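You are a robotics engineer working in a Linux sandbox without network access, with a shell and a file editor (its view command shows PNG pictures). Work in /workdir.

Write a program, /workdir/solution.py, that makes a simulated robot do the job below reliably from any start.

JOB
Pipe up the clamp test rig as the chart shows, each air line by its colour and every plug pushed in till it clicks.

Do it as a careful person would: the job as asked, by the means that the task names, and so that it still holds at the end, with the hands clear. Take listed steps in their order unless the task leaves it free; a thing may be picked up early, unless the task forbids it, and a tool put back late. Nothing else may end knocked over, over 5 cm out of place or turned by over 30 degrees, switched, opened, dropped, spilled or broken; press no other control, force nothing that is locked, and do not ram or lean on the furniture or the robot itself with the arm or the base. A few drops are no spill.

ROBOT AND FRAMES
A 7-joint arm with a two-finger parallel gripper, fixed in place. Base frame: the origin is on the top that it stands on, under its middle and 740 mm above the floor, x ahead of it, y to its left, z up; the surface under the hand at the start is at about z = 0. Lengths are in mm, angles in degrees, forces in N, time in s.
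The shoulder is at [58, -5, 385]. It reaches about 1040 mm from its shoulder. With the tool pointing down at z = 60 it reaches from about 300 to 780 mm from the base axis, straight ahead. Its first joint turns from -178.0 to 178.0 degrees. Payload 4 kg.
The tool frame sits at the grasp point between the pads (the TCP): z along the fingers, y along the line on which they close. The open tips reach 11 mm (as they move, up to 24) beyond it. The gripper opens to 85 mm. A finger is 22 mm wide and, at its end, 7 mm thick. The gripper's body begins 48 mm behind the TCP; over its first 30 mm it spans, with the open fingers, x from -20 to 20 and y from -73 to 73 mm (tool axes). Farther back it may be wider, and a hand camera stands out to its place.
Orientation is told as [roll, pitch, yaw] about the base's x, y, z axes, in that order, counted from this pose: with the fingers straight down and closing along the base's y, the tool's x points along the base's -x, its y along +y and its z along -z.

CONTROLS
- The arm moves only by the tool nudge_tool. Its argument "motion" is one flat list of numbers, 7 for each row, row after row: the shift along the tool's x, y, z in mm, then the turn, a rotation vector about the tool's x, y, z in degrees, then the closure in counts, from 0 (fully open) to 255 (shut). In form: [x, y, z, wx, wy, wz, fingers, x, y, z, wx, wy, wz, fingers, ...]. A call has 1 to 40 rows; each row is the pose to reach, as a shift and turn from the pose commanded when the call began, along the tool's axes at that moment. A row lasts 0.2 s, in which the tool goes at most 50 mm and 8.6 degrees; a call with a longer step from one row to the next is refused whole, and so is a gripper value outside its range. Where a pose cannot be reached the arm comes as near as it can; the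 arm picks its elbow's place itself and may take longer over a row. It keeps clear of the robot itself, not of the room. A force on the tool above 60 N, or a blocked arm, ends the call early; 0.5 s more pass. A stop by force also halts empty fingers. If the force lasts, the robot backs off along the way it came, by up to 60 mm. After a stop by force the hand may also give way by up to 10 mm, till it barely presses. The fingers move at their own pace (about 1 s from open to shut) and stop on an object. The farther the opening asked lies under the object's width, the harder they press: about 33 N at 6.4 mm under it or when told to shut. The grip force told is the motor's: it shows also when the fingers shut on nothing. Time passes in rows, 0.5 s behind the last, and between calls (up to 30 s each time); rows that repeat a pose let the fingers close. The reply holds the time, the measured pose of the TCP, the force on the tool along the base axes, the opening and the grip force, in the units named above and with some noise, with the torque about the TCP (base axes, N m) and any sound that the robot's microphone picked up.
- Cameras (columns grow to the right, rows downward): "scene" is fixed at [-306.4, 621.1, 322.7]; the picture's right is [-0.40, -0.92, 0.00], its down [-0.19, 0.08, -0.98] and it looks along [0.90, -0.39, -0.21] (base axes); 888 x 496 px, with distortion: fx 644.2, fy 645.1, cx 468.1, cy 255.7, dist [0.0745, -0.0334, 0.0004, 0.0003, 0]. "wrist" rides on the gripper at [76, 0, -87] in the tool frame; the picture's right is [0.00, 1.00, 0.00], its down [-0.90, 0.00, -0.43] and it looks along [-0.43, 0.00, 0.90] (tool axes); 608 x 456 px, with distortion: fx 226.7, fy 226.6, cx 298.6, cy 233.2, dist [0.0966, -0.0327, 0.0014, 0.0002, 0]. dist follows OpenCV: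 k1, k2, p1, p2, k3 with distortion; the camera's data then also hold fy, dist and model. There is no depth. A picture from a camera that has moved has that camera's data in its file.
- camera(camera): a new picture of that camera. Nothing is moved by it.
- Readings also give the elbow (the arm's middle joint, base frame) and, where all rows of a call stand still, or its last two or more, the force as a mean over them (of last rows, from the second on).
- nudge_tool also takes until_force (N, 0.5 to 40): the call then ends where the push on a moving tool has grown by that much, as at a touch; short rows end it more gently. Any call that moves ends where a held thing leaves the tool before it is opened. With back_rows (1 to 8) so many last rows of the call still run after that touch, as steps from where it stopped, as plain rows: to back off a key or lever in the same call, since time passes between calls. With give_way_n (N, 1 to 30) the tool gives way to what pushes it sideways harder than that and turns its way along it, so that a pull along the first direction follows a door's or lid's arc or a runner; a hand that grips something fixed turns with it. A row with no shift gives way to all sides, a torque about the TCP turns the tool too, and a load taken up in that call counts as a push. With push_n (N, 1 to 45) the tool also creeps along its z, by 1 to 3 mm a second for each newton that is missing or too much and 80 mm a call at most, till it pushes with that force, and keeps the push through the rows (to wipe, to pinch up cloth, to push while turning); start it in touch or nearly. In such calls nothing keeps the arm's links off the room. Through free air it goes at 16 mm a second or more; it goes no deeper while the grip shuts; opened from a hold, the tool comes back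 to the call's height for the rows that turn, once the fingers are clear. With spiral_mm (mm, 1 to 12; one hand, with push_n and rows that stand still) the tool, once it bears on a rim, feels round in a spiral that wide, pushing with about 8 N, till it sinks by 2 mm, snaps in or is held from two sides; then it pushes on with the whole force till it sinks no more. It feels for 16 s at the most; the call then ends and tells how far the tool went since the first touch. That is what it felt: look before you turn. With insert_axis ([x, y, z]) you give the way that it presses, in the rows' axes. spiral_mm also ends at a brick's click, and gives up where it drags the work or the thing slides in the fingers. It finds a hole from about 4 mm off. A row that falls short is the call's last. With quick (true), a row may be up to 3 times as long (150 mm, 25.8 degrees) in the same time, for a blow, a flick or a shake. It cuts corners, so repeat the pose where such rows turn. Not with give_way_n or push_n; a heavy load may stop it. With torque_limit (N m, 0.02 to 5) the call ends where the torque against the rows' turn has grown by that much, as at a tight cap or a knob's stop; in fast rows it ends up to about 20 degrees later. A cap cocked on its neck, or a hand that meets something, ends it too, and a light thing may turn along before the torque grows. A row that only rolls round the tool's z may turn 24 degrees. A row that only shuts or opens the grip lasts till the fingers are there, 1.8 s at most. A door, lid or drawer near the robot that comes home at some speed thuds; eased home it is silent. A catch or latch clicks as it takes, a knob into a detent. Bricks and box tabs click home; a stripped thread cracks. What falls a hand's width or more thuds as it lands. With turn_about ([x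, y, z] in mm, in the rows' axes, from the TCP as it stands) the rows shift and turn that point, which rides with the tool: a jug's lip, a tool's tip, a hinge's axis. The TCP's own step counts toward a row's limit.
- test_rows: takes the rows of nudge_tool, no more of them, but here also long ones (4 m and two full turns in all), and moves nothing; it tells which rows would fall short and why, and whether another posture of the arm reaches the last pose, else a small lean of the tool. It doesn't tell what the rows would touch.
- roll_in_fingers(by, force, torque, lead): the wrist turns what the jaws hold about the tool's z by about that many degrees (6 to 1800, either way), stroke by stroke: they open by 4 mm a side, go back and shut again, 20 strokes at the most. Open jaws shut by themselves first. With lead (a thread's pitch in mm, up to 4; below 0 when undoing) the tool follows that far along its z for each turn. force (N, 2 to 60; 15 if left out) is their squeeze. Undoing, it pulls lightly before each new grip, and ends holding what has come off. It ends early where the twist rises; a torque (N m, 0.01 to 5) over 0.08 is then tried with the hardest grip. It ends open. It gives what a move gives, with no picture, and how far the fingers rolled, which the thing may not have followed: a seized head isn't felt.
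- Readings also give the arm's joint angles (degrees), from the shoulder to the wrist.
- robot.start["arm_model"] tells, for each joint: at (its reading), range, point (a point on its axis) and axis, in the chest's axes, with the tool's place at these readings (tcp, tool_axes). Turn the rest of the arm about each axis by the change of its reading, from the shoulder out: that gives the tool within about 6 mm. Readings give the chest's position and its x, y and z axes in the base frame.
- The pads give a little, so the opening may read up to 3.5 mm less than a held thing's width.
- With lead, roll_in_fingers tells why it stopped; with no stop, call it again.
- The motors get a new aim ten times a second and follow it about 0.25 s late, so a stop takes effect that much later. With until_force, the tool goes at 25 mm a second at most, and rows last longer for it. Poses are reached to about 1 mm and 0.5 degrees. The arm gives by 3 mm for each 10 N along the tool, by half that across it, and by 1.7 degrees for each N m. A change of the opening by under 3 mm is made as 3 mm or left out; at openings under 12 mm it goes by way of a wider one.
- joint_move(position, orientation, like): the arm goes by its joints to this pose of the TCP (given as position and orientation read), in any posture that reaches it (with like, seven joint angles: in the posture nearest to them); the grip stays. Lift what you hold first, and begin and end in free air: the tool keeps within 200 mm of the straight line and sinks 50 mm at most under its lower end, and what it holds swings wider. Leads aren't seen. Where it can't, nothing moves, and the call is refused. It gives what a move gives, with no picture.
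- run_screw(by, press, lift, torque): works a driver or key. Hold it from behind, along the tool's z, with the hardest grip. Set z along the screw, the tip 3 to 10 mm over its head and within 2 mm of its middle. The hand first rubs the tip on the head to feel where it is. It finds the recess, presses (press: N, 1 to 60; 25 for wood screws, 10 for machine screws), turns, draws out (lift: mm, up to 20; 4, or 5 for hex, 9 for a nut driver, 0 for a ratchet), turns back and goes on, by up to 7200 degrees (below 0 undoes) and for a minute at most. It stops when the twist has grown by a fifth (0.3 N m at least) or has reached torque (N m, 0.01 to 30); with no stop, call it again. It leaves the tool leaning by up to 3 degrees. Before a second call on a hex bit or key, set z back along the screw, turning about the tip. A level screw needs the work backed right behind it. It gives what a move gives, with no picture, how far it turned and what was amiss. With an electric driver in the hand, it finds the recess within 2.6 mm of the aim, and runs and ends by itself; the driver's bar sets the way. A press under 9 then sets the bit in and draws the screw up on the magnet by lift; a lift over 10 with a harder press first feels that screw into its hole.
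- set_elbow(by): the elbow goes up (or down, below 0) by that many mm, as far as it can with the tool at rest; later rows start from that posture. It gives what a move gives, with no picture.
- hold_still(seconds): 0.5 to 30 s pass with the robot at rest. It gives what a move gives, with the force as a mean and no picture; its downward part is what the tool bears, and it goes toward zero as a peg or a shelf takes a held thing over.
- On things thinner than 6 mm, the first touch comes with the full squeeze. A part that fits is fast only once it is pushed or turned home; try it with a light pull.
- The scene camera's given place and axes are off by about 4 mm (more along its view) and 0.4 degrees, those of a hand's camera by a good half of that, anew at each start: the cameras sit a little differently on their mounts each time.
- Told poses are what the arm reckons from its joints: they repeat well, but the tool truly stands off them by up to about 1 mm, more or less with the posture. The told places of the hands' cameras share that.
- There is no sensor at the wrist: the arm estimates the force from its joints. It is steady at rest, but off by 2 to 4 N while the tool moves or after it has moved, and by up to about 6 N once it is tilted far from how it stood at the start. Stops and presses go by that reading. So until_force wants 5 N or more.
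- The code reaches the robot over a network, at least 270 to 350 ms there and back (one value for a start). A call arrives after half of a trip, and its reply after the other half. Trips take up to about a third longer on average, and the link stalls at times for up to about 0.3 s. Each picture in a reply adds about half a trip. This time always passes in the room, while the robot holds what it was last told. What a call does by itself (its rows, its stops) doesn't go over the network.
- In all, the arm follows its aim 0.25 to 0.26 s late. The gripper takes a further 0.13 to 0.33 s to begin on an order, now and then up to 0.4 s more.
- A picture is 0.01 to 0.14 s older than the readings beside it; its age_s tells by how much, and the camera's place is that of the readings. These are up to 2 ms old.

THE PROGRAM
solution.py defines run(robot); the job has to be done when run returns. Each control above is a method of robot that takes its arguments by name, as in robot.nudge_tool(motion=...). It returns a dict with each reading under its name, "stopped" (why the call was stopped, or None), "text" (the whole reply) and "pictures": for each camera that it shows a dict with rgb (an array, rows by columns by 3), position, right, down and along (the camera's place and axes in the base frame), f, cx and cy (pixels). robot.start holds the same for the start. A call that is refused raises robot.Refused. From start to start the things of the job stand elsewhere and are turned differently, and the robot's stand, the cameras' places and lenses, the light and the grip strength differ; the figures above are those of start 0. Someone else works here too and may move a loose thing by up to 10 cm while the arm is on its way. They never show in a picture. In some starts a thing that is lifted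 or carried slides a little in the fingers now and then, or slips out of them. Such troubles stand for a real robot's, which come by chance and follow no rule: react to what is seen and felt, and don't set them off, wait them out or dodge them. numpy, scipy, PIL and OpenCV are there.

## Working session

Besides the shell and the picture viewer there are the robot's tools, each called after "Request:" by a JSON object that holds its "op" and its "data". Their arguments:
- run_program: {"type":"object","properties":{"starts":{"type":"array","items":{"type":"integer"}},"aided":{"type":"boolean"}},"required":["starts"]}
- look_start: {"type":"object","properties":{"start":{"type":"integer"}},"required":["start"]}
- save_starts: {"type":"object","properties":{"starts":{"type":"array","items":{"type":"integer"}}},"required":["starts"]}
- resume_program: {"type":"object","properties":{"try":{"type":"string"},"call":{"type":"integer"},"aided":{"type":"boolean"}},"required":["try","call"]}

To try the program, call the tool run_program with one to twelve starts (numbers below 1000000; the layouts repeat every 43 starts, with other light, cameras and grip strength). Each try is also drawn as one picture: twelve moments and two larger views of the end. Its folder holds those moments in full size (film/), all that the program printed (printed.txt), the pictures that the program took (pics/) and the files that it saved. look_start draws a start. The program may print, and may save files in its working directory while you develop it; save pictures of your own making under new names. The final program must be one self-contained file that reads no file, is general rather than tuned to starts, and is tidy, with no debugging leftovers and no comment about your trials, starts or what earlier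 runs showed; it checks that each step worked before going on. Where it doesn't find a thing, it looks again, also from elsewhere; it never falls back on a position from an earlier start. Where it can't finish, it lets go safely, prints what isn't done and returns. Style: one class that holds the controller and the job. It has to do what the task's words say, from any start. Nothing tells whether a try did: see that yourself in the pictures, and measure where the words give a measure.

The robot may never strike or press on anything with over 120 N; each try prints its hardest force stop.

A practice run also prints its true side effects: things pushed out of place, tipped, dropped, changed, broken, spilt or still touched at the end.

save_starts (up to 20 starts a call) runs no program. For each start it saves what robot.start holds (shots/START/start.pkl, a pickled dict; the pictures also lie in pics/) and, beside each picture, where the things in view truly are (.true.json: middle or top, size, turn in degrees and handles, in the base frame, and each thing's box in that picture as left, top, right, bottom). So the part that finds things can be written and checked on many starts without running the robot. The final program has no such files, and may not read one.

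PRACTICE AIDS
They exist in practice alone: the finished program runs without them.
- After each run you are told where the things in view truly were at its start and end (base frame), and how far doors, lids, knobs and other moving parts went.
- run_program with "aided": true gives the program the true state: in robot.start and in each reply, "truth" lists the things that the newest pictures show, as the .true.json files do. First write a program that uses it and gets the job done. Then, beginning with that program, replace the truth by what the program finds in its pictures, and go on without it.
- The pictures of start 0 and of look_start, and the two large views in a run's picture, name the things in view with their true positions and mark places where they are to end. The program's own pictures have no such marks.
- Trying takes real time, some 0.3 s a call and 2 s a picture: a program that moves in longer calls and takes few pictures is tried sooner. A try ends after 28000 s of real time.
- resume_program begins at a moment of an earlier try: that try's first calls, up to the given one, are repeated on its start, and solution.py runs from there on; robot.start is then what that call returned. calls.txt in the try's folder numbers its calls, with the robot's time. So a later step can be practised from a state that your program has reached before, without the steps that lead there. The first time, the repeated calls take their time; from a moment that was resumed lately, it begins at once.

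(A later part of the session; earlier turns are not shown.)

```bash
cd /workdir && cut -c1-200 runs/012_start13/log.txt | head -50
```

```text
 169 SURVEY#0 b (-27 6 272) x(58 261) | r (207 104 176) (564 92 359) | y (257 157 191) (641 199 2) {0: 20.75}
 186  TROUBLE the fingers did not close on the line
 197 SURVEY#1 b (-27 6 271) x(63 261) | r (207 104 175) (564 92 360) | y (257 157 191) (641 199 2) {0: 20.5}
 214  TROUBLE the fingers did not close on the line
 226 SURVEY#2 b (-27 6 272) x(70 262) | r (207 104 176) (564 92 359) | y (257 157 191) (640 199 1) {0: 20.5}
 242  take blue 1 (50 226 25 433 0 0) behind 110 open 15 flip 0 ROUGH held (0.0 21.1) w 4.4 J (7 83 51 40 -54 72 -94)
 242  lay (260 126) 350
 257 SURVEY#3 b (-27 6 268) (257 175 356) | r (207 104 175) (564 91 359) | y (262 136 199) (640 199 2) {0: 20.0}
 270  take blue 1 (259 175 25 357 0 0) behind 0 open 28 flip 0 ROUGH held (0.0 16.6) w 15.6 J (24 62 34 95 -50 40 -6)
 270  lay (267 177) 358
 283 SURVEY#4 b (-26 6 269) (264 175 359) | r (207 104 175) (564 91 359) | y (263 136 198) (641 199 1) {0: 20.5}
 296  take blue 1 (266 175 25 359 0 0) behind 0 open 28 flip 0 square held (0.0 16.2) w 16.4 J (25 62 33 96 -50 39 -8)
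 302   in_hand (0.0 0.6) true (0.5 -0.9 -0.2) tilt 90 dh -2 w 16.4
 307    go (150.0 17.9 61.9 270.0 0.0 0.0) {'until_force': 9} -> (150.5 25.9 61.5 270.3 0.1 0.0) F (1 3 -1) w 15.6  stopped in row 7: the force on the tool changed by as much as was aske
 309    go (150.0 0.9 61.9 270.0 0.0 0.0) {'until_force': 24} -> (150.8 24.3 62.0 269.3 -1.3 -0.3) F (0 2 -0) w 15.2  stopped in row 7: the force on the tool changed by as much as was aske
 310    go (150.8 24.3 62.0 269.3 -1.3 -0.3)  -> (150.8 24.3 62.0 269.2 -1.3 -0.3) F (0 2 -0) w 15.2  
 314  PLUG blue 1 True NOCLICK
 317 SURVEY#5 b (-26 6 269) (139 12 269) | r (207 104 176) (564 92 358) | y (262 136 198) (641 199 2) {0: 20.25, 1: 26.0}
 329    go (150.3 -0.5 62.0 270.0 0.0 0.0) {'until_force': 24} -> (150.8 17.9 62.6 269.3 -1.7 -0.2) F (-1 3 -0) w 15.2 snap stopped in row 7: the force on the tool changed by as much as was aske
 330    go (150.8 17.9 62.6 269.3 -1.7 -0.2)  -> (150.8 17.9 62.6 269.3 -1.7 -0.3) F (-1 3 -0) w 15.2  
 335  AGAIN 1 True
 338 SURVEY#6 b (-27 6 269) (138 6 268) | r (207 104 176) (565 92 359) | y (262 136 199) (641 199 2) {0: 20.5, 1: 20.25}
 338 CRASH Traceback (most recent call last):
  File "solution.py", line 1043, in run
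    p.pipe_up()
    ~~~~~~~~~^^
  File "solution.py", line 931, in pipe_up
    self.step(lines, due[0], tries[due[0]] <= COMBING_TRIES)
    ~~~~~~~~~^^^^^^^^^^^^^^^^^^^^^^^^^^^^^^^^^^^^^^^^^^^^^^^
  File "solution.py", line 1032, in step
    if self.robot.start['time'] > 5 and colour not in RESUME['only']: raise KeyError('enough')
                                                                      ^^^^^^^^^^^^^^^^^^^^^^^^
KeyError: 'enough'

 338 END 2 mast 205 None
 338 TRUE blue [('(0.2 11.4 45.0)', 88, 90), ('(149.4 11.1 45.0)', -83, 90)]
 338 TRUE red [('(197.2 104.6 8.0)', 174, 90), ('(572.0 92.9 8.0)', 179, 90)]
 338 TRUE yellow [('(253.0 133.8 8.0)', -162, 90), ('(648.8 201.3 8.0)', -179, 90)]
```

View /workdir/runs/012_start13/sheet.png

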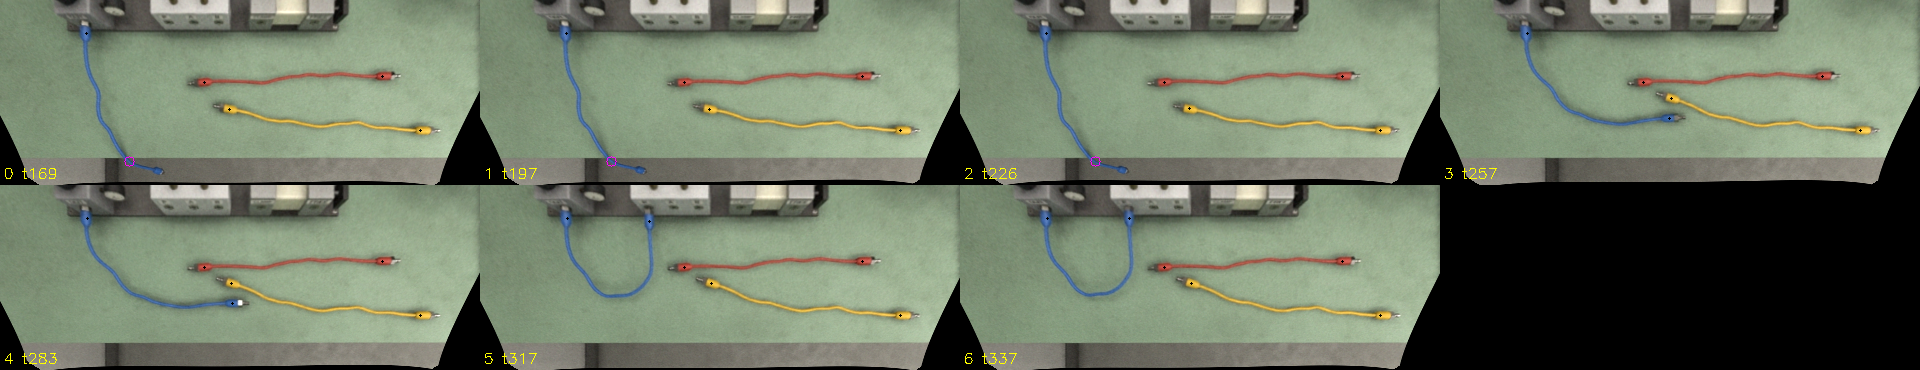

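```bash
cd /workdir && wc -l core.py dev.py && cat core.py
```

```text
  949 core.py
  101 dev.py
 1050 total
"""Pipes up the clamp test rig: reads the chart, finds the air lines and clicks each plug into its port.

The job is planned in the rig's frame: u runs along the rig towards the robot's side, n out of the rig's
face and z up. A hand pose is [u, n, z, heading, lean, roll]: the heading is the way that a held plug
points, with the hand camera behind it; lean swings the fingers forwards and roll to the side.
"""
from itertools import permutations
from types import SimpleNamespace

import cv2
import numpy as np
from scipy import interpolate, ndimage, optimize, sparse, spatial
from scipy.spatial.transform import Rotation

UP = np.array([0.0, 0.0, 1.0])
OUT, RAISE = np.eye(6)[1:3]

# The rig, seen from the front.
PORT_NAMES = ['OUT', 'P', 'A', 'B', 'CLAMP', 'FREE']
PORT_PLACES = np.array([0.0, 150.3, 195.3, 240.3, 317.5, 413.5])
PORT_HEIGHT = 45.0
SOCKET_FRONT = 1.8
RIG_BOXES = np.array([[[-64, -90, -50], [477, 1, 8]], [[-30, -60, 0], [77, 2, 80]], [[-20, -45, 0], [20, -6, 103]],
                      [[128, -60, 0], [445, 2, 80]], [[165, -30, 0], [225, -6, 96]]], float)
BENCH_EDGE = 255.0

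# The air lines. Hues are (green, warm) against the bench.
HUES = {'blue': (-0.14, -0.95), 'red': (-0.50, 1.0), 'yellow': (0.33, 1.33)}
PLUG_LYING, HOSE_LYING = 8.0, 3.5
PLUG_TIP, PLUG_SEATED = 32.0, 18.0
SLEEVE_ENDS = np.array([-13.5, 14.9])
LOOKS_SEATED = 23.0
USUAL_LENGTH = 370.0
CELL = 2.0

# Lanes along the rig as (least, best, greatest) n. A plan gives its own cost and a lane for each loose line,
# in the order in which they will be plugged, such that each plug will lie clear when its turn comes.
INNER, MIDDLE, OUTER = (58, 76, 88), (105, 120, 135), (197, 212, 230)
LANE_PLANS = [(0, MIDDLE, INNER, OUTER), (0, MIDDLE, OUTER, INNER),
              (0.5, (160, 175, 215), MIDDLE, INNER), (1.5, (160, 175, 215), INNER, MIDDLE),
              (2, INNER, (168, 180, 190), (212, 222, 232)), (2, INNER, (212, 222, 232), (168, 180, 190)),
              (0, (55, 95, 140), OUTER), (0, (105, 150, 235), INNER),
              (0, (50, 205, 238))]
LAST_LANE_START = 260.0

# The robot.
SHOULDER = np.array([60.0, 0.0, 385.0])
TOOL_LENGTH, FINGERTIPS = 310.0, 23.8
STAND_BOX = np.array([[[-95, -140, 0], [130, 220, 100]]], float)
MAST_BEARING = 124.0
HAND = np.array([(x * thick + back, y * wide, FINGERTIPS - above) for x in (-1, 0, 1) for y in (-1, 0, 1)
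                 for above, wide, thick, back in [(0, 18, 11, 0), (30, 25, 14, 0), (50, 43, 18, 0), (64, 50, 19, 0),
                                                  (78, 57, 20, 0), (96, 64, 22, 0), (104, 25, 25, -80)]])
SHUT = 255
TILTS = sorted(((lean, roll) for lean in (0, -12, 12, -22, 22) for roll in (0, -10, 10, -17, 17, -24, 24)),
               key=lambda tilt: abs(tilt[0]) + 1.5 * abs(tilt[1]))
ROLLS = [tilt for tilt in TILTS if not tilt[0]]
LEANS = [tilt for tilt in TILTS if not tilt[1]]
CARRY_HEIGHT = 62.0
LIFT = (CARRY_HEIGHT - PLUG_LYING) * RAISE
HELD = (0, 17)
FACING, ALONG, BACK = 270.0, 360.0, 185.0
TRIES_PER_LINE, COMBING_TRIES = 26, 14


def unit(heading):
    """Level unit vector(s) for heading(s) in degrees."""
    angle = np.radians(heading)
    return np.stack([np.cos(angle), np.sin(angle), np.zeros_like(angle)], -1)


def heading_of(vector, near=0.0):
    """Heading of a vector in degrees, within half a turn of `near`."""
    heading = np.degrees(np.arctan2(vector[..., 1], vector[..., 0]))
    return near + (heading - near + 180) % 360 - 180


def tool_axes(pose):
    """The ways that a held plug and the fingers point at a hand pose."""
    lean, roll = np.radians(pose[4:6])
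    ahead = unit(pose[3]) * np.cos(lean) + UP * np.sin(lean)
    down = unit(pose[3]) * np.sin(lean) - UP * np.cos(lean)
    return ahead, down * np.cos(roll) + unit(pose[3] + 90) * np.sin(roll)


def hand_pose(point, heading, tilt, held=(0, 0)):
    """The hand pose that brings a point, held so far ahead of and below the TCP, to `point`."""
    pose = np.r_[point, heading, tilt].astype(float)
    pose[:3] -= np.array(held[:2]) @ tool_axes(pose)
    return pose


def closure_for(opening):
    return round((85.3 - opening) / 0.337)


def box_gap(points, boxes):
    """The least distance between points and boxes; below zero inside."""
    return np.maximum(boxes[:, 0] - points[:, None], points[:, None] - boxes[:, 1]).max(-1).min()


def strip_gap(points, middle, heading, behind, ahead, half_width):
    """The least distance, seen from above, between points and a strip that runs along a heading."""
    along, across = ((points - middle) @ unit(np.array([heading, heading + 90])).T).T
    return np.max([-behind - along, along - ahead, np.abs(across) - half_width], 0).min(initial=100)


def view_of(picture, fix=(0, 0, 0, 0, 0, 0)):
    """A picture with its camera, shifted and turned on its mount by `fix`."""
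    axes = np.array([picture['right'], picture['down'], picture['along']], float)
    return SimpleNamespace(
        rgb=np.asarray(picture['rgb']),
        place=np.array(picture['position'], float) + np.array(fix[:3]) @ axes,
        axes=Rotation.from_rotvec(fix[3:], degrees=True).as_matrix() @ axes,
        focal=np.array([picture['f'], picture.get('fy', picture['f'])]),
        centre=np.array([picture['cx'], picture['cy']]),
        dist=np.array(picture.get('dist', np.zeros(5)), float))


def project(view, points):
    """Pixels of points; far outside the picture for points that the camera cannot see."""
    seen = (np.asarray(points, float) - view.place) @ view.axes.T
    depth = np.maximum(seen[..., 2], 1e-3)
    x, y = seen[..., 0] / depth, seen[..., 1] / depth
    r2 = x * x + y * y
    k1, k2, p1, p2, k3 = view.dist
    gain = 1 + r2 * (k1 + r2 * (k2 + r2 * k3))
    bent = np.stack([x * gain + 2 * p1 * x * y + p2 * (r2 + 2 * x * x),
                     y * gain + p1 * (r2 + 2 * y * y) + 2 * p2 * x * y], -1)
    return np.where((r2 < 2.6)[..., None], bent * view.focal + view.centre, -1e4)


def sample(view, image, points):
    """What an image of the view holds at a two-dimensional array of points."""
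    return cv2.remap(image, project(view, points).astype(np.float32), None, cv2.INTER_LINEAR)


def chroma(rgb):
    """Lightness, greenness and warmth of each pixel; the last two do not change in shade."""
    red, green, blue = np.moveaxis(np.log(rgb.astype(np.float32) + 8), -1, 0)
    return np.stack([(red + green + blue) / 3, green - (red + blue) / 2, red - blue], -1)


def rig_pattern():
    """Points (s, n, z) on and around the rig, with weights for how green and how light they look."""
    groups = [(np.arange(-60, 480, 25), [14], 0, 1.6, 0), ([-85, 495], [-20, 0], 0, 1, 0),
              ([-50, -38, 42, 60, 80, 100, 118, 278, 450, 465], [-6], 8, -1, -1.5),
              (np.arange(-55, 470, 35), [0], 4, -0.5, -1),
              ([-15, 15, 140, 172, 218, 250, 317, 413], [0], 24, -1, 0.5), ([172, 218], [0], 45, -1, 1),
              ([145, 195, 245, 317, 413], [-12], 78, -1, 2), ([355, 375], [-12], 66, 0, 2),
              ([0], [-26], 95, -1, -3)]
    pattern = np.array([(s, n, z, green, light) for along, out, z, green, light in groups
                        for s in along for n in out], float)
    pattern[:, 3:] -= pattern[:, 3:].mean(0)
    return pattern


def guess_rig(view, cell=5):
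    """The likeliest place (x, y, heading) of the rig's middle in a picture; or None."""
    light, green, warm = cv2.split(chroma(cv2.GaussianBlur(view.rgb, (0, 0), 0.8)))
    green, warm = green - np.percentile(green, 15), warm - np.median(warm)
    bench = (green > 0.1) & (green < 0.35) & (np.abs(warm) < 0.5)
    if not bench.any():
        return None
    features = np.dstack([np.clip((green - 0.05) / 0.08, 0, 1) * (np.abs(warm) < 0.7),
                          np.clip((light - np.median(light[bench])) / 0.45, -1, 1)]).astype(np.float32)
    pattern, steps, pad = rig_pattern(), np.arange(-1200.0, 1200, cell), 300 // cell + 1
    ground = np.dstack([*np.meshgrid(steps, steps), np.zeros((len(steps), len(steps)))])
    layers = {z: cv2.split(sample(view, features, ground + z * UP)) for z in set(pattern[:, 2])}
    size, found = len(steps) - 2 * pad, []
    for heading in np.arange(0, 360, 2.5):
        score = np.zeros((size, size), np.float32)
        for s, n, z, *weights in pattern:
            offset = (s - PORT_PLACES[-1] / 2) * unit(heading) + n * unit(heading - 90)
            i, j = np.round(offset[:2] / cell).astype(int) + pad
            for layer, weight in zip(layers[z], weights):
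                cv2.scaleAdd(layer[j:j + size, i:i + size], weight, score, score)
        j, i = np.unravel_index(score.argmax(), score.shape)
        found.append((score[j, i], np.array([steps[i + pad], steps[j + pad], heading])))
    return max(found, key=lambda item: item[0])[1]


def sockets_of(rig):
    """The middles of the six sockets in the base frame, for rig place(s) (x, y, heading)."""
    rig = np.asarray(rig, float)[..., None, :]
    middle = np.concatenate([rig[..., :2], np.full_like(rig[..., :1], PORT_HEIGHT)], -1)
    return middle + (PORT_PLACES - PORT_PLACES[-1] / 2)[:, None] * unit(rig[..., 2])


def find_sockets(view, rig, slack, cell=0.5):
    """Finds the row of sockets within `slack` mm of a rig place: {port: pixel} for those in sight."""
    x, y = np.meshgrid(*[np.arange(-11, 11.1, cell)] * 2)
    flats = np.max([np.abs(x * np.cos(a) + y * np.sin(a)) for a in np.radians([0, 60, 120])], 0)
    socket = np.select([np.hypot(x, y) < 3.9, (flats > 5.7) & (flats < 8)], [0.2, 0.55], 1.0)
    socket = cv2.GaussianBlur(socket.astype(np.float32), (0, 0), 0.6 / cell)
    first, along, out = sockets_of(rig)[0], unit(rig[2]), unit(rig[2] - 90)
    margin = np.array([slack + 20, 2 * slack + 20])
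    s, z = np.meshgrid(np.arange(-margin[0], PORT_PLACES[-1] + margin[0], cell), np.arange(-margin[1], margin[1], cell))
    face = sample(view, view.rgb.mean(-1, dtype=np.float32), first + s[..., None] * along + z[..., None] * UP)
    match = cv2.matchTemplate(face, socket, cv2.TM_CCOEFF_NORMED)
    corner = 11 - margin

    shifts = np.arange(-slack, slack + 1, 2.0)
    trials = rig + np.stack(np.meshgrid(shifts, shifts, shifts[::2] / 6), -1).reshape(-1, 3)
    rays = sockets_of(trials) - view.place
    hits = view.place + rays * ((first - view.place) @ out / (rays @ out))[..., None] - first
    cells = (np.stack([hits @ along, hits @ UP], -1) - corner) / cell
    near = ndimage.maximum_filter(match, 7)
    score = ndimage.map_coordinates(near, [cells[..., 1], cells[..., 0]], order=0).clip(0.3).sum(1)

    found = {}
    for port, (i, j) in enumerate(np.round(cells[score.argmax()]).astype(int)):
        patch = match[max(j - 8, 0):j + 9, max(i - 8, 0):i + 9]
        if patch.shape == (17, 17) and patch.max() > 0.72:
            dj, di = ndimage.center_of_mass((patch - patch.max() + 0.1).clip(0))
            s, z = corner + cell * np.array([i - 8 + di, j - 8 + dj])
            found[port] = project(view, first + s * along + z * UP)
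    return found


def fit_rig(sightings, rig):
    """The rig's place and the hand camera's error on its mount that explain the sockets seen."""
    def misses(values):
        sockets = sockets_of(values[:3])
        seen = [project(view_of(picture, values[3:]), sockets[port]) - pixel
                for picture, found in sightings for port, pixel in found.items()]
        return np.concatenate([*seen, values[3:] * 0.3 / np.array([2, 2, 5, 0.3, 0.3, 0.3])])

    fit = optimize.least_squares(misses, np.r_[rig, np.zeros(6)], loss='soft_l1', f_scale=0.5)
    return fit.x[:3], fit.x[3:], np.median(np.abs(fit.fun[:-6]))


def colour_masks(rgb, bench):
    """For each line's colour, how much of each pixel has it (0 to 1); `bench` is the bench's own hue."""
    hues = np.array(list(HUES.values()))
    sizes = np.linalg.norm(hues, axis=1)
    along = (chroma(rgb)[..., 1:] - bench) @ (hues.T / sizes)
    shares = np.clip((along / sizes - 0.1) / 0.7, 0, 1) * (along == along.max(-1, keepdims=True))
    return {colour: shares[..., k].astype(np.float32) for k, colour in enumerate(HUES)}


def read_chart(view):
    """Which two ports each colour joins, from the order of the upright strokes on the chart; or None."""
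    u, up = np.meshgrid(np.arange(-340.0, 700, CELL), np.arange(-70.0, 300, CELL))
    sheet = np.dstack([u, -215 - 0.5 * up, 0.87 * up])
    light, green, _ = cv2.split(chroma(sample(view, view.rgb, sheet)))
    layers = {colour: sample(view, mask, sheet) for colour, mask in view.masks.items()}
    paper = (light > np.percentile(light, 90) - 0.5) & (green < view.bench[0] - 0.07) & (sum(layers.values()) < 0.3)
    on_paper = np.roll(paper, 7, 1) & np.roll(paper, -7, 1)
    ends = []
    for colour, layer in layers.items():
        strokes = ndimage.binary_opening((layer > 0.5) & on_paper, np.ones((8, 1)))
        if strokes.sum() < 40:
            return None
        ends += [(place, colour) for place in np.percentile(u[strokes], [10, 90])]
    ends.sort()
    if np.diff([place for place, _ in ends]).min() < 20:
        return None
    return {colour: [port for port, end in enumerate(ends) if end[1] == colour] for colour in HUES}


def plug_match(view, colour, middles, aheads):
    """How well the picture shows a sleeve of this colour at each of these middles and directions (-1 to 1)."""
    t, y = [grid.ravel() for grid in np.meshgrid(np.arange(-29.0, 18, 2), np.arange(-11.25, 12, 1.5))]
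    radius = np.interp(t, [-17, -10], [3, 7.5])
    wanted = (np.tanh(radius - np.abs(y)) + 1) * (np.tanh(10 - t) + 1)
    tops = view.place - middles
    tops = tops - aheads * (tops * aheads).sum(-1, keepdims=True)
    tops /= np.linalg.norm(tops, axis=-1, keepdims=True)
    skin = np.column_stack([t, y, np.sqrt(np.maximum(radius ** 2 - y ** 2, 0))])
    seen = sample(view, view.masks[colour], middles[:, None] + skin @ np.stack([aheads, np.cross(aheads, tops), tops], 1))
    seen = seen - seen.mean(1, keepdims=True)
    return seen @ (wanted - wanted.mean()) / (wanted.std() * len(t) * (seen.std(1) + 0.02))


def search(score, start, reach):
    """Maximises a score of three values on ever finer grids; gives the values and their score."""
    best = np.array(start, float)
    grid = np.stack(np.meshgrid(*[np.linspace(-1, 1, 7)] * 3), -1).reshape(-1, 3)
    for scale in (1, 0.4, 0.16, 0.06):
        trials = best + grid * reach * scale
        scores = score(trials)
        best = trials[scores.argmax()]
    return best, scores.max()


def fit_plug(view, colour, point, heading):
    """The plug that lies on the bench about here: its sleeve's middle and its heading; or None."""
    def score(trials):
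        middles = np.column_stack([trials[:, :2], np.full(len(trials), PLUG_LYING)])
        return plug_match(view, colour, middles, unit(trials[:, 2]))

    best, match = search(score, [point[0], point[1], heading], [8, 8, 30])
    return SimpleNamespace(middle=np.r_[best[:2], PLUG_LYING], heading=best[2], match=match) if match > 0.7 else None
< truncated lines 299-664 >
... - point) @ unit(plan.heading), 20))
                 for way in ways for point, heading, behind in holds_on(way)
                 if np.linalg.norm(point - plan.point) < 60 and unit(heading) @ unit(plan.heading) > 0.5]
        grip = self.best_grip(holds, np.vstack([bodies(close, colour), bodies(lines, colour)]))
        if not grip or grip.cost > plan.cost + 60:
            self.misses.append(plan.point)
            raise RuntimeError(f'the {colour} line does not lie as it seemed')
        self.grasp(grip)
        return grip

    def grasp(self, grip):
        """Brings the open fingers down round a plug or hose and shuts them on it."""
        self.misses.append(grip.point)
        self.closure = closure_for(grip.opening)
        down = np.r_[tool_axes(grip.pose)[1], 0, 0, 0]
        self.move(grip.pose - 105 * down, grip.pose - 22 * down)
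        self.settle(grip.pose - 22 * down)
        self.go(grip.pose, step=5, until_force=10)
        short = self.pose[2] - grip.pose[2]
        if short > (3 if grip.behind else 8):
            raise RuntimeError('the fingers came down on something')
        width = self.fingers(SHUT)
        if not (2 < width < 11 if grip.behind else 11 < width < 21):
            raise RuntimeError('the fingers did not close on the line')
        grip.square = grip.square and short < 3 and width > 16
        if grip.square:
            grip.held = (0, (grip.point - self.pose[:3]) @ down[:3])
        self.misses.clear()

    def carry(self, *poses, step=25):
        """Moves what the fingers hold and makes sure that they still hold it."""
        width = self.reading['gripper_width']
        self.move(*poses, step=step)
        if self.reading['gripper_width'] < width - 3:
            raise RuntimeError('the line slipped out of the fingers')

    def lay(self, grip, spot, heading):
        """Puts the held line down so that its plug lies at this spot."""
        here = self.pose
        if abs(here[5]) > 5 and here[1] < 70:
            here[1:3] = 90, here[2] + 1
            self.carry(here, step=15)
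            if abs(here[5]) > 12:
                self.let_go()
                return
        here[2] = max(here[2], (grip.pose + LIFT)[2] if grip.point[2] < PORT_HEIGHT else 0)
        point = spot - grip.behind * unit(heading)
        middle = self.inwards(point)
        heading = np.clip(heading_of(unit(heading + grip.flipped), here[3]), middle - 158, middle + 158)
        pose = self.easiest(np.r_[point[:2], PLUG_LYING], heading, grip.held)
        lean, roll = np.radians(np.abs(pose[4:]))
        pose[2] = FINGERTIPS * np.cos(lean) * np.cos(roll) + 20 * np.sin(roll) + 14 * np.sin(lean) + 2
        self.carry(here, step=15)
        self.carry(*self.detour(here, pose + LIFT), pose + 16 * RAISE)
        self.go(pose, step=5, until_force=10)
        self.let_go()

    def let_go(self):
        """Eases any load off the hand, opens the fingers a little and lifts them clear."""
        self.go(self.pose)
        self.fingers(min(self.closure, closure_for(27)))
        here = self.pose
        if here[2] < 135:
            self.go(here - (140 - here[2]) * np.r_[tool_axes(here)[1], 0, 0, 0], step=25)

    def give_up_hold(self):
        """After a mishap: lowers to the bench whatever the fingers still hold, and lets go."""
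        self.aim, here = self.measured(), self.pose
        if self.closure == SHUT and self.reading['gripper_width'] > 2 and here[2] > FINGERTIPS + 12:
            here[1] = np.clip(here[1], 75, BENCH_EDGE - 40)
            self.go(here, np.r_[here[:2], FINGERTIPS + 4, here[3:]], step=5, until_force=12)
        self.let_go()

    # Plugging in

    def plug_in(self, grip, colour, port, forwards):
        """Carries the held plug round to a port and pushes it in; tells whether it went in."""
        u, held = self.ports[port], grip.held
        turns = [(70, 100, 45), (15, 62, 15)] if forwards else [(-5, 78, -70), (-5, 58, -35)]
        way = [self.easiest([u + du, n, CARRY_HEIGHT], FACING + turn, held, ROLLS) for du, n, turn in turns]
        tilt = self.easiest([u, PLUG_TIP, PORT_HEIGHT], FACING, held, ROLLS)[4:]
        touch = hand_pose([u, PLUG_TIP, PORT_HEIGHT], FACING, tilt, held)
        clear = touch + 16 * OUT + (CARRY_HEIGHT - PORT_HEIGHT) * RAISE

        lifted = self.pose + LIFT
        self.carry(lifted, step=15)
        self.carry(*self.detour(lifted, way[0]), way[1], clear, touch + 10 * OUT, step=20)
        if np.abs(sleeve_ends(self.look(), colour, self.pose, held) - SLEEVE_ENDS).max() < 3.7:
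            self.move(touch + 6 * OUT)
            self.settle(touch + 6 * OUT)
            if self.enter(touch[1]):
                self.push_home(port)
                self.let_go()
                return True
        self.go(self.pose, clear, *way[::-1], step=15)
        return False

    def enter(self, touch):
        """Feels the held plug's tip into the socket ahead, which it meets at this n; tells whether it is in."""
        self.snapped = False
        aim = self.to_pose(*self.aim)
        self.go(aim - (6 + PLUG_TIP - PLUG_SEATED) * OUT, step=3, until_force=9)
        if self.snapped or self.pose[1] < touch - 3:
            self.aim = self.to_base(np.r_[aim[0], self.pose[1], aim[2:]])
            return True
        self.go(self.pose + 2 * OUT)
        self.go(self.to_pose(*self.aim), hold=2, push_n=25, spiral_mm=6, insert_axis=[-1, 0, 0])
        self.aim = self.measured()
        return self.snapped or self.pose[1] < touch - 3

    def push_home(self, port):
        """Pushes the held plug on into its port and listens for the click."""
        if not self.snapped:
            self.go(self.to_pose(*self.aim) - 25 * OUT, step=4, until_force=24)
        self.go(self.pose)
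        if self.snapped:
            self.clicked.add(port)

    def press_again(self, port):
        """Grips a plug that sits in its port without a click and pushes it home; gives the grip if it came out instead."""
        point = np.array([self.ports[port], self.sitting[port] - 1.5, PORT_HEIGHT])
        grip = SimpleNamespace(pose=self.easiest(point, FACING, HELD, ROLLS), point=point, heading=FACING,
                               held=HELD, behind=0, opening=26, flipped=0, square=False)
        self.closure = closure_for(grip.opening)
        self.travel(grip.pose - 105 * np.r_[tool_axes(grip.pose)[1], 0, 0, 0])
        self.grasp(grip)
        self.snapped = False
        self.push_home(port)
        if self.sitting[port] < LOOKS_SEATED:
            self.clicked.add(port)
        if port in self.clicked or self.go(self.pose + 40 * OUT, step=4, until_force=18):
            self.let_go()
            return None
        return grip

    # Sorting the lines on the bench

    def survey(self):
        """Finds the lines from above, each told from its plugged or else its far end, and checks the ports."""
        for point in ([280, 90, 335], [380, 130, 335], [150, 130, 335]):
            self.closure = closure_for(27)
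            self.travel(self.easiest(point, FACING))
            view = self.look()
            lines = find_lines(view)
            if len(lines) == len(HUES):
                break
        for colour, line in lines.items():
            for port in self.piping[colour]:
                self.sitting[port] = plug_in_port(view, colour, self.ports[port])
                gone = np.linalg.norm(line.body[:, :2] - [self.ports[port], 10], axis=1).min() > 55
                if gone or (self.sitting[port] or 0) > LOOKS_SEATED:
                    self.clicked.discard(port)
            plugged = self.clicked & set(self.piping[colour])
            ends = np.array(ends_of(line))
            if all(line.plugs) and not plugged:
                self.lengths[colour] = max(self.lengths.get(colour, 0), np.linalg.norm(ends[1] - ends[0]))
            line.hidden = max(0, self.lengths.get(colour, USUAL_LENGTH) + 30 - len(line.path) * CELL)
            if np.argmin(np.linalg.norm(ends - [self.ports[min(plugged)], 0, 0], axis=1) if plugged else ends[:, 0]):
                lines[colour] = turned(line)
        return lines

    def lane_moves(self, line, colour, lane):
        """Where a loose line would lie in a lane, and the moves (end, spot, heading) that bring it there."""
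        least, n, greatest = lane
        first, length = self.piping[colour][0], self.lengths.get(colour, USUAL_LENGTH)
        start = max([self.ports[first] + 15] + [self.ports[b] + 45 for a, b in self.piping.values() if a < first])
        while start < LAST_LANE_START and self.overreach(hand_pose([start - 25, n, PLUG_LYING], FACING, (0, 0), HELD)):
            start += 10
        start = min(start, LAST_LANE_START)
        (far, near), moves = ends_of(line), []
        if not least < near[1] < greatest or far[0] < start - 30:
            near = np.array([np.clip(far[0], start, LAST_LANE_START) + length, n, PLUG_LYING])
            moves.append((1, near, ALONG))
        spot = np.array([min(near[0] - length - 4, LAST_LANE_START), n, PLUG_LYING])
        beside_others = np.interp(170, line.path[:, 0], line.path[:, 1]) if far[0] < 170 else far[1]
        if far[0] > spot[0] + 60:
            moves.insert(0, (0, spot, BACK))
        elif not least < beside_others < greatest:
            moves.append((0, spot, BACK))
        return np.linspace(spot - [PLUG_TIP, 0, 0], spot + [length + PLUG_TIP, 0, 0], 60), moves

    def comb(self, lines):
        """Makes the next move that sorts the loose lines into lanes, the upper ones first; tells whether one was due."""
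        loose = [colour for colour in self.piping if colour in lines and not self.clicked & set(self.piping[colour])]
        options = []
        for cost, *lanes in (plan for plan in LANE_PLANS if len(plan) == len(loose) + 1):
            places, moves = {}, {}
            for colour, lane in zip(loose, lanes):
                places[colour], moves[colour] = self.lane_moves(lines[colour], colour, lane)
                for end, spot, heading in moves[colour]:
                    pose = self.easiest(spot, heading, HELD)
                    cost += 1 + abs(spot[1] - ends_of(lines[colour])[end][1]) / 200
                    cost += self.hindrance(pose) + abs(pose[5]) / 24
            for order in permutations(colour for colour in loose if moves[colour]):
                options.append((cost + tangling(lines, places, order), order and (order[0], *moves[order[0]][0])))
        move = min(options, key=lambda option: option[0])[1]
        if move:
            colour, end, spot, heading = move
            self.lay(self.take(lines, colour, end), spot, heading)
        return bool(move)

    def rest_place(self, lines, colour, grip):
        """A spot and heading where the plug that is next can be laid down, clear of the rest, for a square grip."""
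        length, others = self.lengths.get(colour, USUAL_LENGTH), bodies(lines, colour)
        plugged = self.clicked & set(self.piping[colour])
        if plugged:
            start = np.array([self.ports[min(plugged)], 10, PLUG_LYING])
            side = np.array([1 if min(plugged) == self.piping[colour][0] else -1, 1, 1])
            spots = [(2 * abs(angle - 26) + abs(slack - 55) / 2, start + side * (length - slack) * unit(angle),
                      heading_of(side * unit(angle - 34), FACING))
                     for angle in range(16, 34, 2) for slack in (40, 55, 70)]
        else:
            far = self.pose[:3] + grip.behind * unit(grip.heading)
            span = ends_of(lines[colour])[1] - far
            near = far + span * min(1, length / np.linalg.norm(span))
            spots = [(0.3 * abs(n - min(near[1], 170)) + short / 2,
                      np.array([near[0] + short - 4 - np.sqrt(length ** 2 - (n - near[1]) ** 2), n, PLUG_LYING]), BACK)
                     for n in range(75, 216, 10) for short in (0, 25, 50, 75)]

        def total(item):
            cost, spot, heading = item
            cost += 8 * max(0, 32 - strip_gap(others, spot, heading, 30, PLUG_TIP, 0))
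            cost += 6 * max(0, 10 - strip_gap(others, spot, heading, 110, 0, 0))
            return cost + 10 * self.hindrance(hand_pose(spot, heading, (0, 0), HELD))

        return min(spots, key=total)[1:]

    # The job

    def find_piping(self):
        """Reads off the chart which ports each line joins; the lines and ports farther from the robot come first."""
        self.move([205, 90, 335, FACING, 0, 0])
        self.look()
        for pose in ([205, -20, 340, FACING, 35, 0], [260, 0, 320, FACING, 40, 0], [150, -40, 360, FACING, 30, 0]):
            self.move(pose)
            piping = read_chart(self.look())
            if piping:
                self.piping = dict(sorted(piping.items(), key=lambda item: item[1]))
                return
        raise RuntimeError('the chart could not be read')

    def step(self, lines, colour, may_comb):
        """Does the next thing for a line: sorts the loose lines, frees a plug, plugs it in or pushes it home."""
        if colour not in lines:
            raise RuntimeError(f'the {colour} line was not found')
        open_ports = [port for port in self.piping[colour] if port not in self.clicked]
        sitting = [port for port in open_ports if self.sitting[port]]
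        loose = len(open_ports) == 2
        if sitting:
            grip = self.press_again(sitting[0])
            if not grip:
                return
        elif loose and may_comb and self.comb(lines):
            return
        else:
            grip = self.take(lines, colour, 0 if loose else 1)
            if grip.square and self.plug_in(grip, colour, open_ports[0], open_ports[0] == self.piping[colour][1]):
                return
        self.lay(grip, *self.rest_place(lines, colour, grip))

    def pipe_up(self):
        """Works through the lines, with a new look before each step and after the last."""
        tries = dict.fromkeys(self.piping, 0)
        for _ in range(len(tries) * TRIES_PER_LINE + 5):
            try:
                lines = self.survey()
                due = [colour for colour, ports in self.piping.items()
                       if not self.clicked >= set(ports) and tries[colour] < TRIES_PER_LINE]
                if not due:
                    return
                tries[due[0]] += 1
                self.step(lines, due[0], tries[due[0]] <= COMBING_TRIES)
            except (RuntimeError, self.robot.Refused) as trouble:
                print(f'Trying again: {trouble}.')
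                self.give_up_hold()

    def work(self):
        try:
            self.find_rig()
            self.find_piping()
            self.pipe_up()
        except (RuntimeError, self.robot.Refused) as trouble:
            print(f'Stopped: {trouble}.')
            self.give_up_hold()
        undone = [name for port, name in enumerate(self.names) if port not in self.clicked]
        print(f'Not done: no plug has clicked into {", ".join(undone)}.' if undone else 'All six plugs have clicked in.')


def run(robot):
    Piper(robot).work()
```

```bash
cd /workdir && cat dev.py && cat lg.sh && ls runs | tail -20
```

```text
import traceback
LOG = open('log.txt', 'w')
def F(x, d=0): return '(' + ' '.join('%.*f' % (d, v) for v in np.ravel(x)) + ')'
class Dev(Piper):
    sheets = []; truth = None; mast = 999; tag = ''; worst = 0
    def log(self, *a): LOG.write('%4.0f ' % self.reading['time'] + ' '.join(str(x) for x in a) + '\n'); LOG.flush()
    def picture(self, camera='wrist'):
        r = self.robot.camera(camera=camera); self.truth = r.get('truth'); return r['pictures'][camera]
    def look(self):
        self.view = super().look()
        if getattr(self, 'inhand', None):
            colour, held = self.inhand; pose = self.pose; ahead, down = tool_axes(pose); t = ''
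            near = sorted(self.true_plugs(colour), key=lambda x: np.linalg.norm(x[0] - pose[:3]))
            if near:
                d = near[0][0] - pose[:3]; t = 'true %s tilt %s dh %.0f' % (F([d @ ahead - 8, d @ down - held[1], d @ np.cross(ahead, down)], 1), near[0][2], (near[0][1] - pose[3] + 90) % 180 - 90)
            self.log('  in_hand', F(sleeve_ends(self.view, colour, pose, held) - SLEEVE_ENDS, 1), t, 'w', self.reading['gripper_width'])
        return self.view
    def true_plugs(self, colour):
        out = []
        for x in self.truth or []:
            if x['name'] == colour + ' air plug':
                out.append((self.axes @ (np.array(x['centre']) - self.origin), heading_of(self.axes @ unit(x['yaw'] + 90.0)), x['tilt'], x))
        return out
    def go(self, *poses, **kw):
        st = super().go(*poses, **kw); r = self.reading
        place, turn = self.measured(); w = place - 310 * turn[:, 2]; e = np.array(r['elbow'])
        pts = np.vstack([np.linspace(SHOULDER, e, 20), np.linspace(e, w, 20), np.linspace(w, place, 10)])
        m = np.linalg.norm(pts[:, :2] - [-55, 170], axis=1).min(); self.mast = min(self.mast, m)
        f = np.linalg.norm(r['ft_force'])
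        if m < 95: self.log('   MAST', round(m), F(self.pose), F(r['joint angles']))
        if self.tag == 'push' or st or r.get('heard') or f > 9:
            self.log('   go', F(poses[-1], 1), {k: v for k, v in kw.items() if k in ('until_force', 'push_n')} or '', '->', F(self.pose, 1), 'F', F(self.axes @ r['ft_force']), 'w', r['gripper_width'], r.get('heard') or '', (st or '')[:70])
        return st
    def move(self, *poses, **kw):
        try: super().move(*poses, **kw)
        except RuntimeError as e:
            self.log('   MOVE FAILED', F(poses[-1]), '->', F(self.pose), F(self.reading['joint angles']), str(e)[:60]); raise
    def raise_elbow(self):
        r = self.reading; p = self.pose; super().raise_elbow()
        if r is not self.reading: self.log('   go ELBOW', F(r['joint angles']), '->', F(self.reading['joint angles']), 'dt %.1f' % (self.reading['time'] - r['time']), 'dpose', F(self.pose - p, 1), (self.reading['stopped'] or '')[:60])
    def find_piping(self):
        super().find_piping()
        self.log('RIG', dict(fix=self.fix.tolist(), O=self.origin.tolist(), A=self.axes.tolist(), bench=self.bench.tolist()))
        self.log('PIPING', self.piping, 'shoulder', F(self.shoulder))
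    def survey(self):
        lines = super().survey()
        self.log('SURVEY#%d' % len(self.sheets), ' | '.join(c[0] + ''.join('<' + o[0] for o in l.under) + ' ' + ' '.join(F([*p.middle[:2], p.heading % 360]) if p else 'x' + F(e[:2]) for p, e in zip(l.plugs, l.path[[0, -1]])) for c, l in lines.items()), {k: float(v) for k, v in self.sitting.items() if v})
        sc = 2.0; u, n = np.meshgrid(np.arange(-200., 760, sc), np.arange(-60., 310, sc))
        im = sample(self.view, self.view.rgb, np.dstack([u, n, 0 * u + 5])); im = np.clip(im * (150 / np.median(im[..., 1])), 0, 255).astype(np.uint8)
        P = lambda p: (int(round((p[0] + 200) / sc)), int(round((p[1] + 60) / sc)))
        for c, l in lines.items():
            for p, e in zip(l.plugs, l.path[[0, -1]]):
                if p: cv2.circle(im, P(p.middle), 1, (0, 0, 0), -1)
                else: cv2.circle(im, P(e), 5, (255, 0, 255), 1)
        cv2.putText(im, '%d t%d' % (len(self.sheets), self.reading['time']), (3, 178), 0, 0.5, (255, 255, 0), 1)
        self.sheets.append(im); ims = self.sheets + [im * 0] * (-len(self.sheets) % 4)
        cv2.imwrite('sheet.png', np.vstack([np.hstack(ims[i:i + 4]) for i in range(0, len(ims), 4)])[..., ::-1])
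        return lines
    def take(self, lines, colour, end):
        self.colour = colour
        g = super().take(lines, colour, end)
        self.log(' take', colour, end, F(g.pose), 'behind %.0f open %d flip %d' % (g.behind, g.opening, g.flipped), 'square' if g.square else 'ROUGH', 'held', F(g.held, 1), 'w', self.reading['gripper_width'], 'J', F(self.reading['joint angles']))
        self.held = g.held
        return g
    def lay(self, grip, spot, heading):
        self.log(' lay', F(spot[:2]), '%.0f' % heading); super().lay(grip, spot, heading)
    def plug_in(self, grip, colour, port, forwards):
        self.inhand = (colour, grip.held)
        try: r = super().plug_in(grip, colour, port, forwards)
        finally: self.inhand = None; self.tag = ''
        self.log(' PLUG', colour, port, r, 'CLICK' if port in self.clicked else 'NOCLICK'); return r
    def enter(self, touch):
        self.tag = 'push'; return super().enter(touch)
    def push_home(self, port):
        self.tag = 'push'
        try: super().push_home(port)
        finally: self.tag = ''
    def press_again(self, port):
        r = super().press_again(port); self.log(' AGAIN', port, port in self.clicked); return r
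    def step(self, lines, colour, may_comb):
        if self.robot.start['time'] > 5 and colour not in RESUME['only']: raise KeyError('enough')
        try: super().step(lines, colour, may_comb)
        except RuntimeError as e: self.log(' TROUBLE', e); raise

def run(robot):
    p = Dev(robot)
    try:
        if robot.start['time'] > 5:
            p.fix, p.bench = np.array(RESUME['fix']), np.array(RESUME['bench']); O, A = np.array(RESUME['O']), np.array(RESUME['A'])
            mid = O + A[0] * PORT_PLACES[-1] / 2 + A[1] * SOCKET_FRONT
            p.set_rig(np.r_[mid[:2], heading_of(A[1]) + 90]); p.piping = RESUME['piping']; p.clicked = set(RESUME['clicked']); p.lengths = RESUME.get('lengths', {})
            p.pipe_up()
        else: p.work()
    except Exception:
        p.log('CRASH', traceback.format_exc()); print('CRASH')
    p.log('END', len(p.clicked), 'mast %.0f' % p.mast, p.reading.get('stops so far'))
    p.picture()
    for c in HUES: p.log('TRUE', c, [(F(x[0], 1), round(float(x[1])), x[2]) for x in p.true_plugs(c)])
RESUME = {'fix': [0.6873885775003897, 0.09209601176834825, 1.1581229546837557, 0.201956079653154, -0.3091288939966701, -0.06172213853193668], 'O': [625.0666630553775, -272.2228548463961, 0.0], 'A': [[-0.7090896209138037, 0.7051183656041857, 0.0], [0.7051183656041858, 0.7090896209138036, 0.0], [0.0, 0.0, 1.0]], 'bench': [0.1483912467956543, 0.06280088424682617], 'piping': {'blue': [0, 1], 'red': [2, 4], 'yellow': [3, 5]}, 'clicked': [0], 'lengths': {'blue': 355, 'red': 357, 'yellow': 386}, 'only': ['blue']}
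#!/bin/sh
grep -v -e '   go' -e RIG -e in_hand runs/$1/log.txt | sed -e 's/ J (.*//' -e 's/ held ([^)]*)//' -e 's/ flip 0//' -e 's/behind 0 //' -e 's/open 28 //' -e 's/SURVEY//' -e 's/ {.*//' | awk '/ take /{t=$0; sub(/^ *[0-9]+ +/,"",t); printf "        %s", t; next} / lay /{t=$0; sub(/^ *[0-9]+ +/,"",t); print " -> " t; next} {print}' | cut -c1-170
009_start14
009_start17
009_start2
009_start24
009_start29
009_start3
009_start5
009_start7
009_start9
010_start0
010_start13
010_start2
010_start7
011_start1
011_start13
011_start14
011_start17
011_start5
011_start9
012_start13
```

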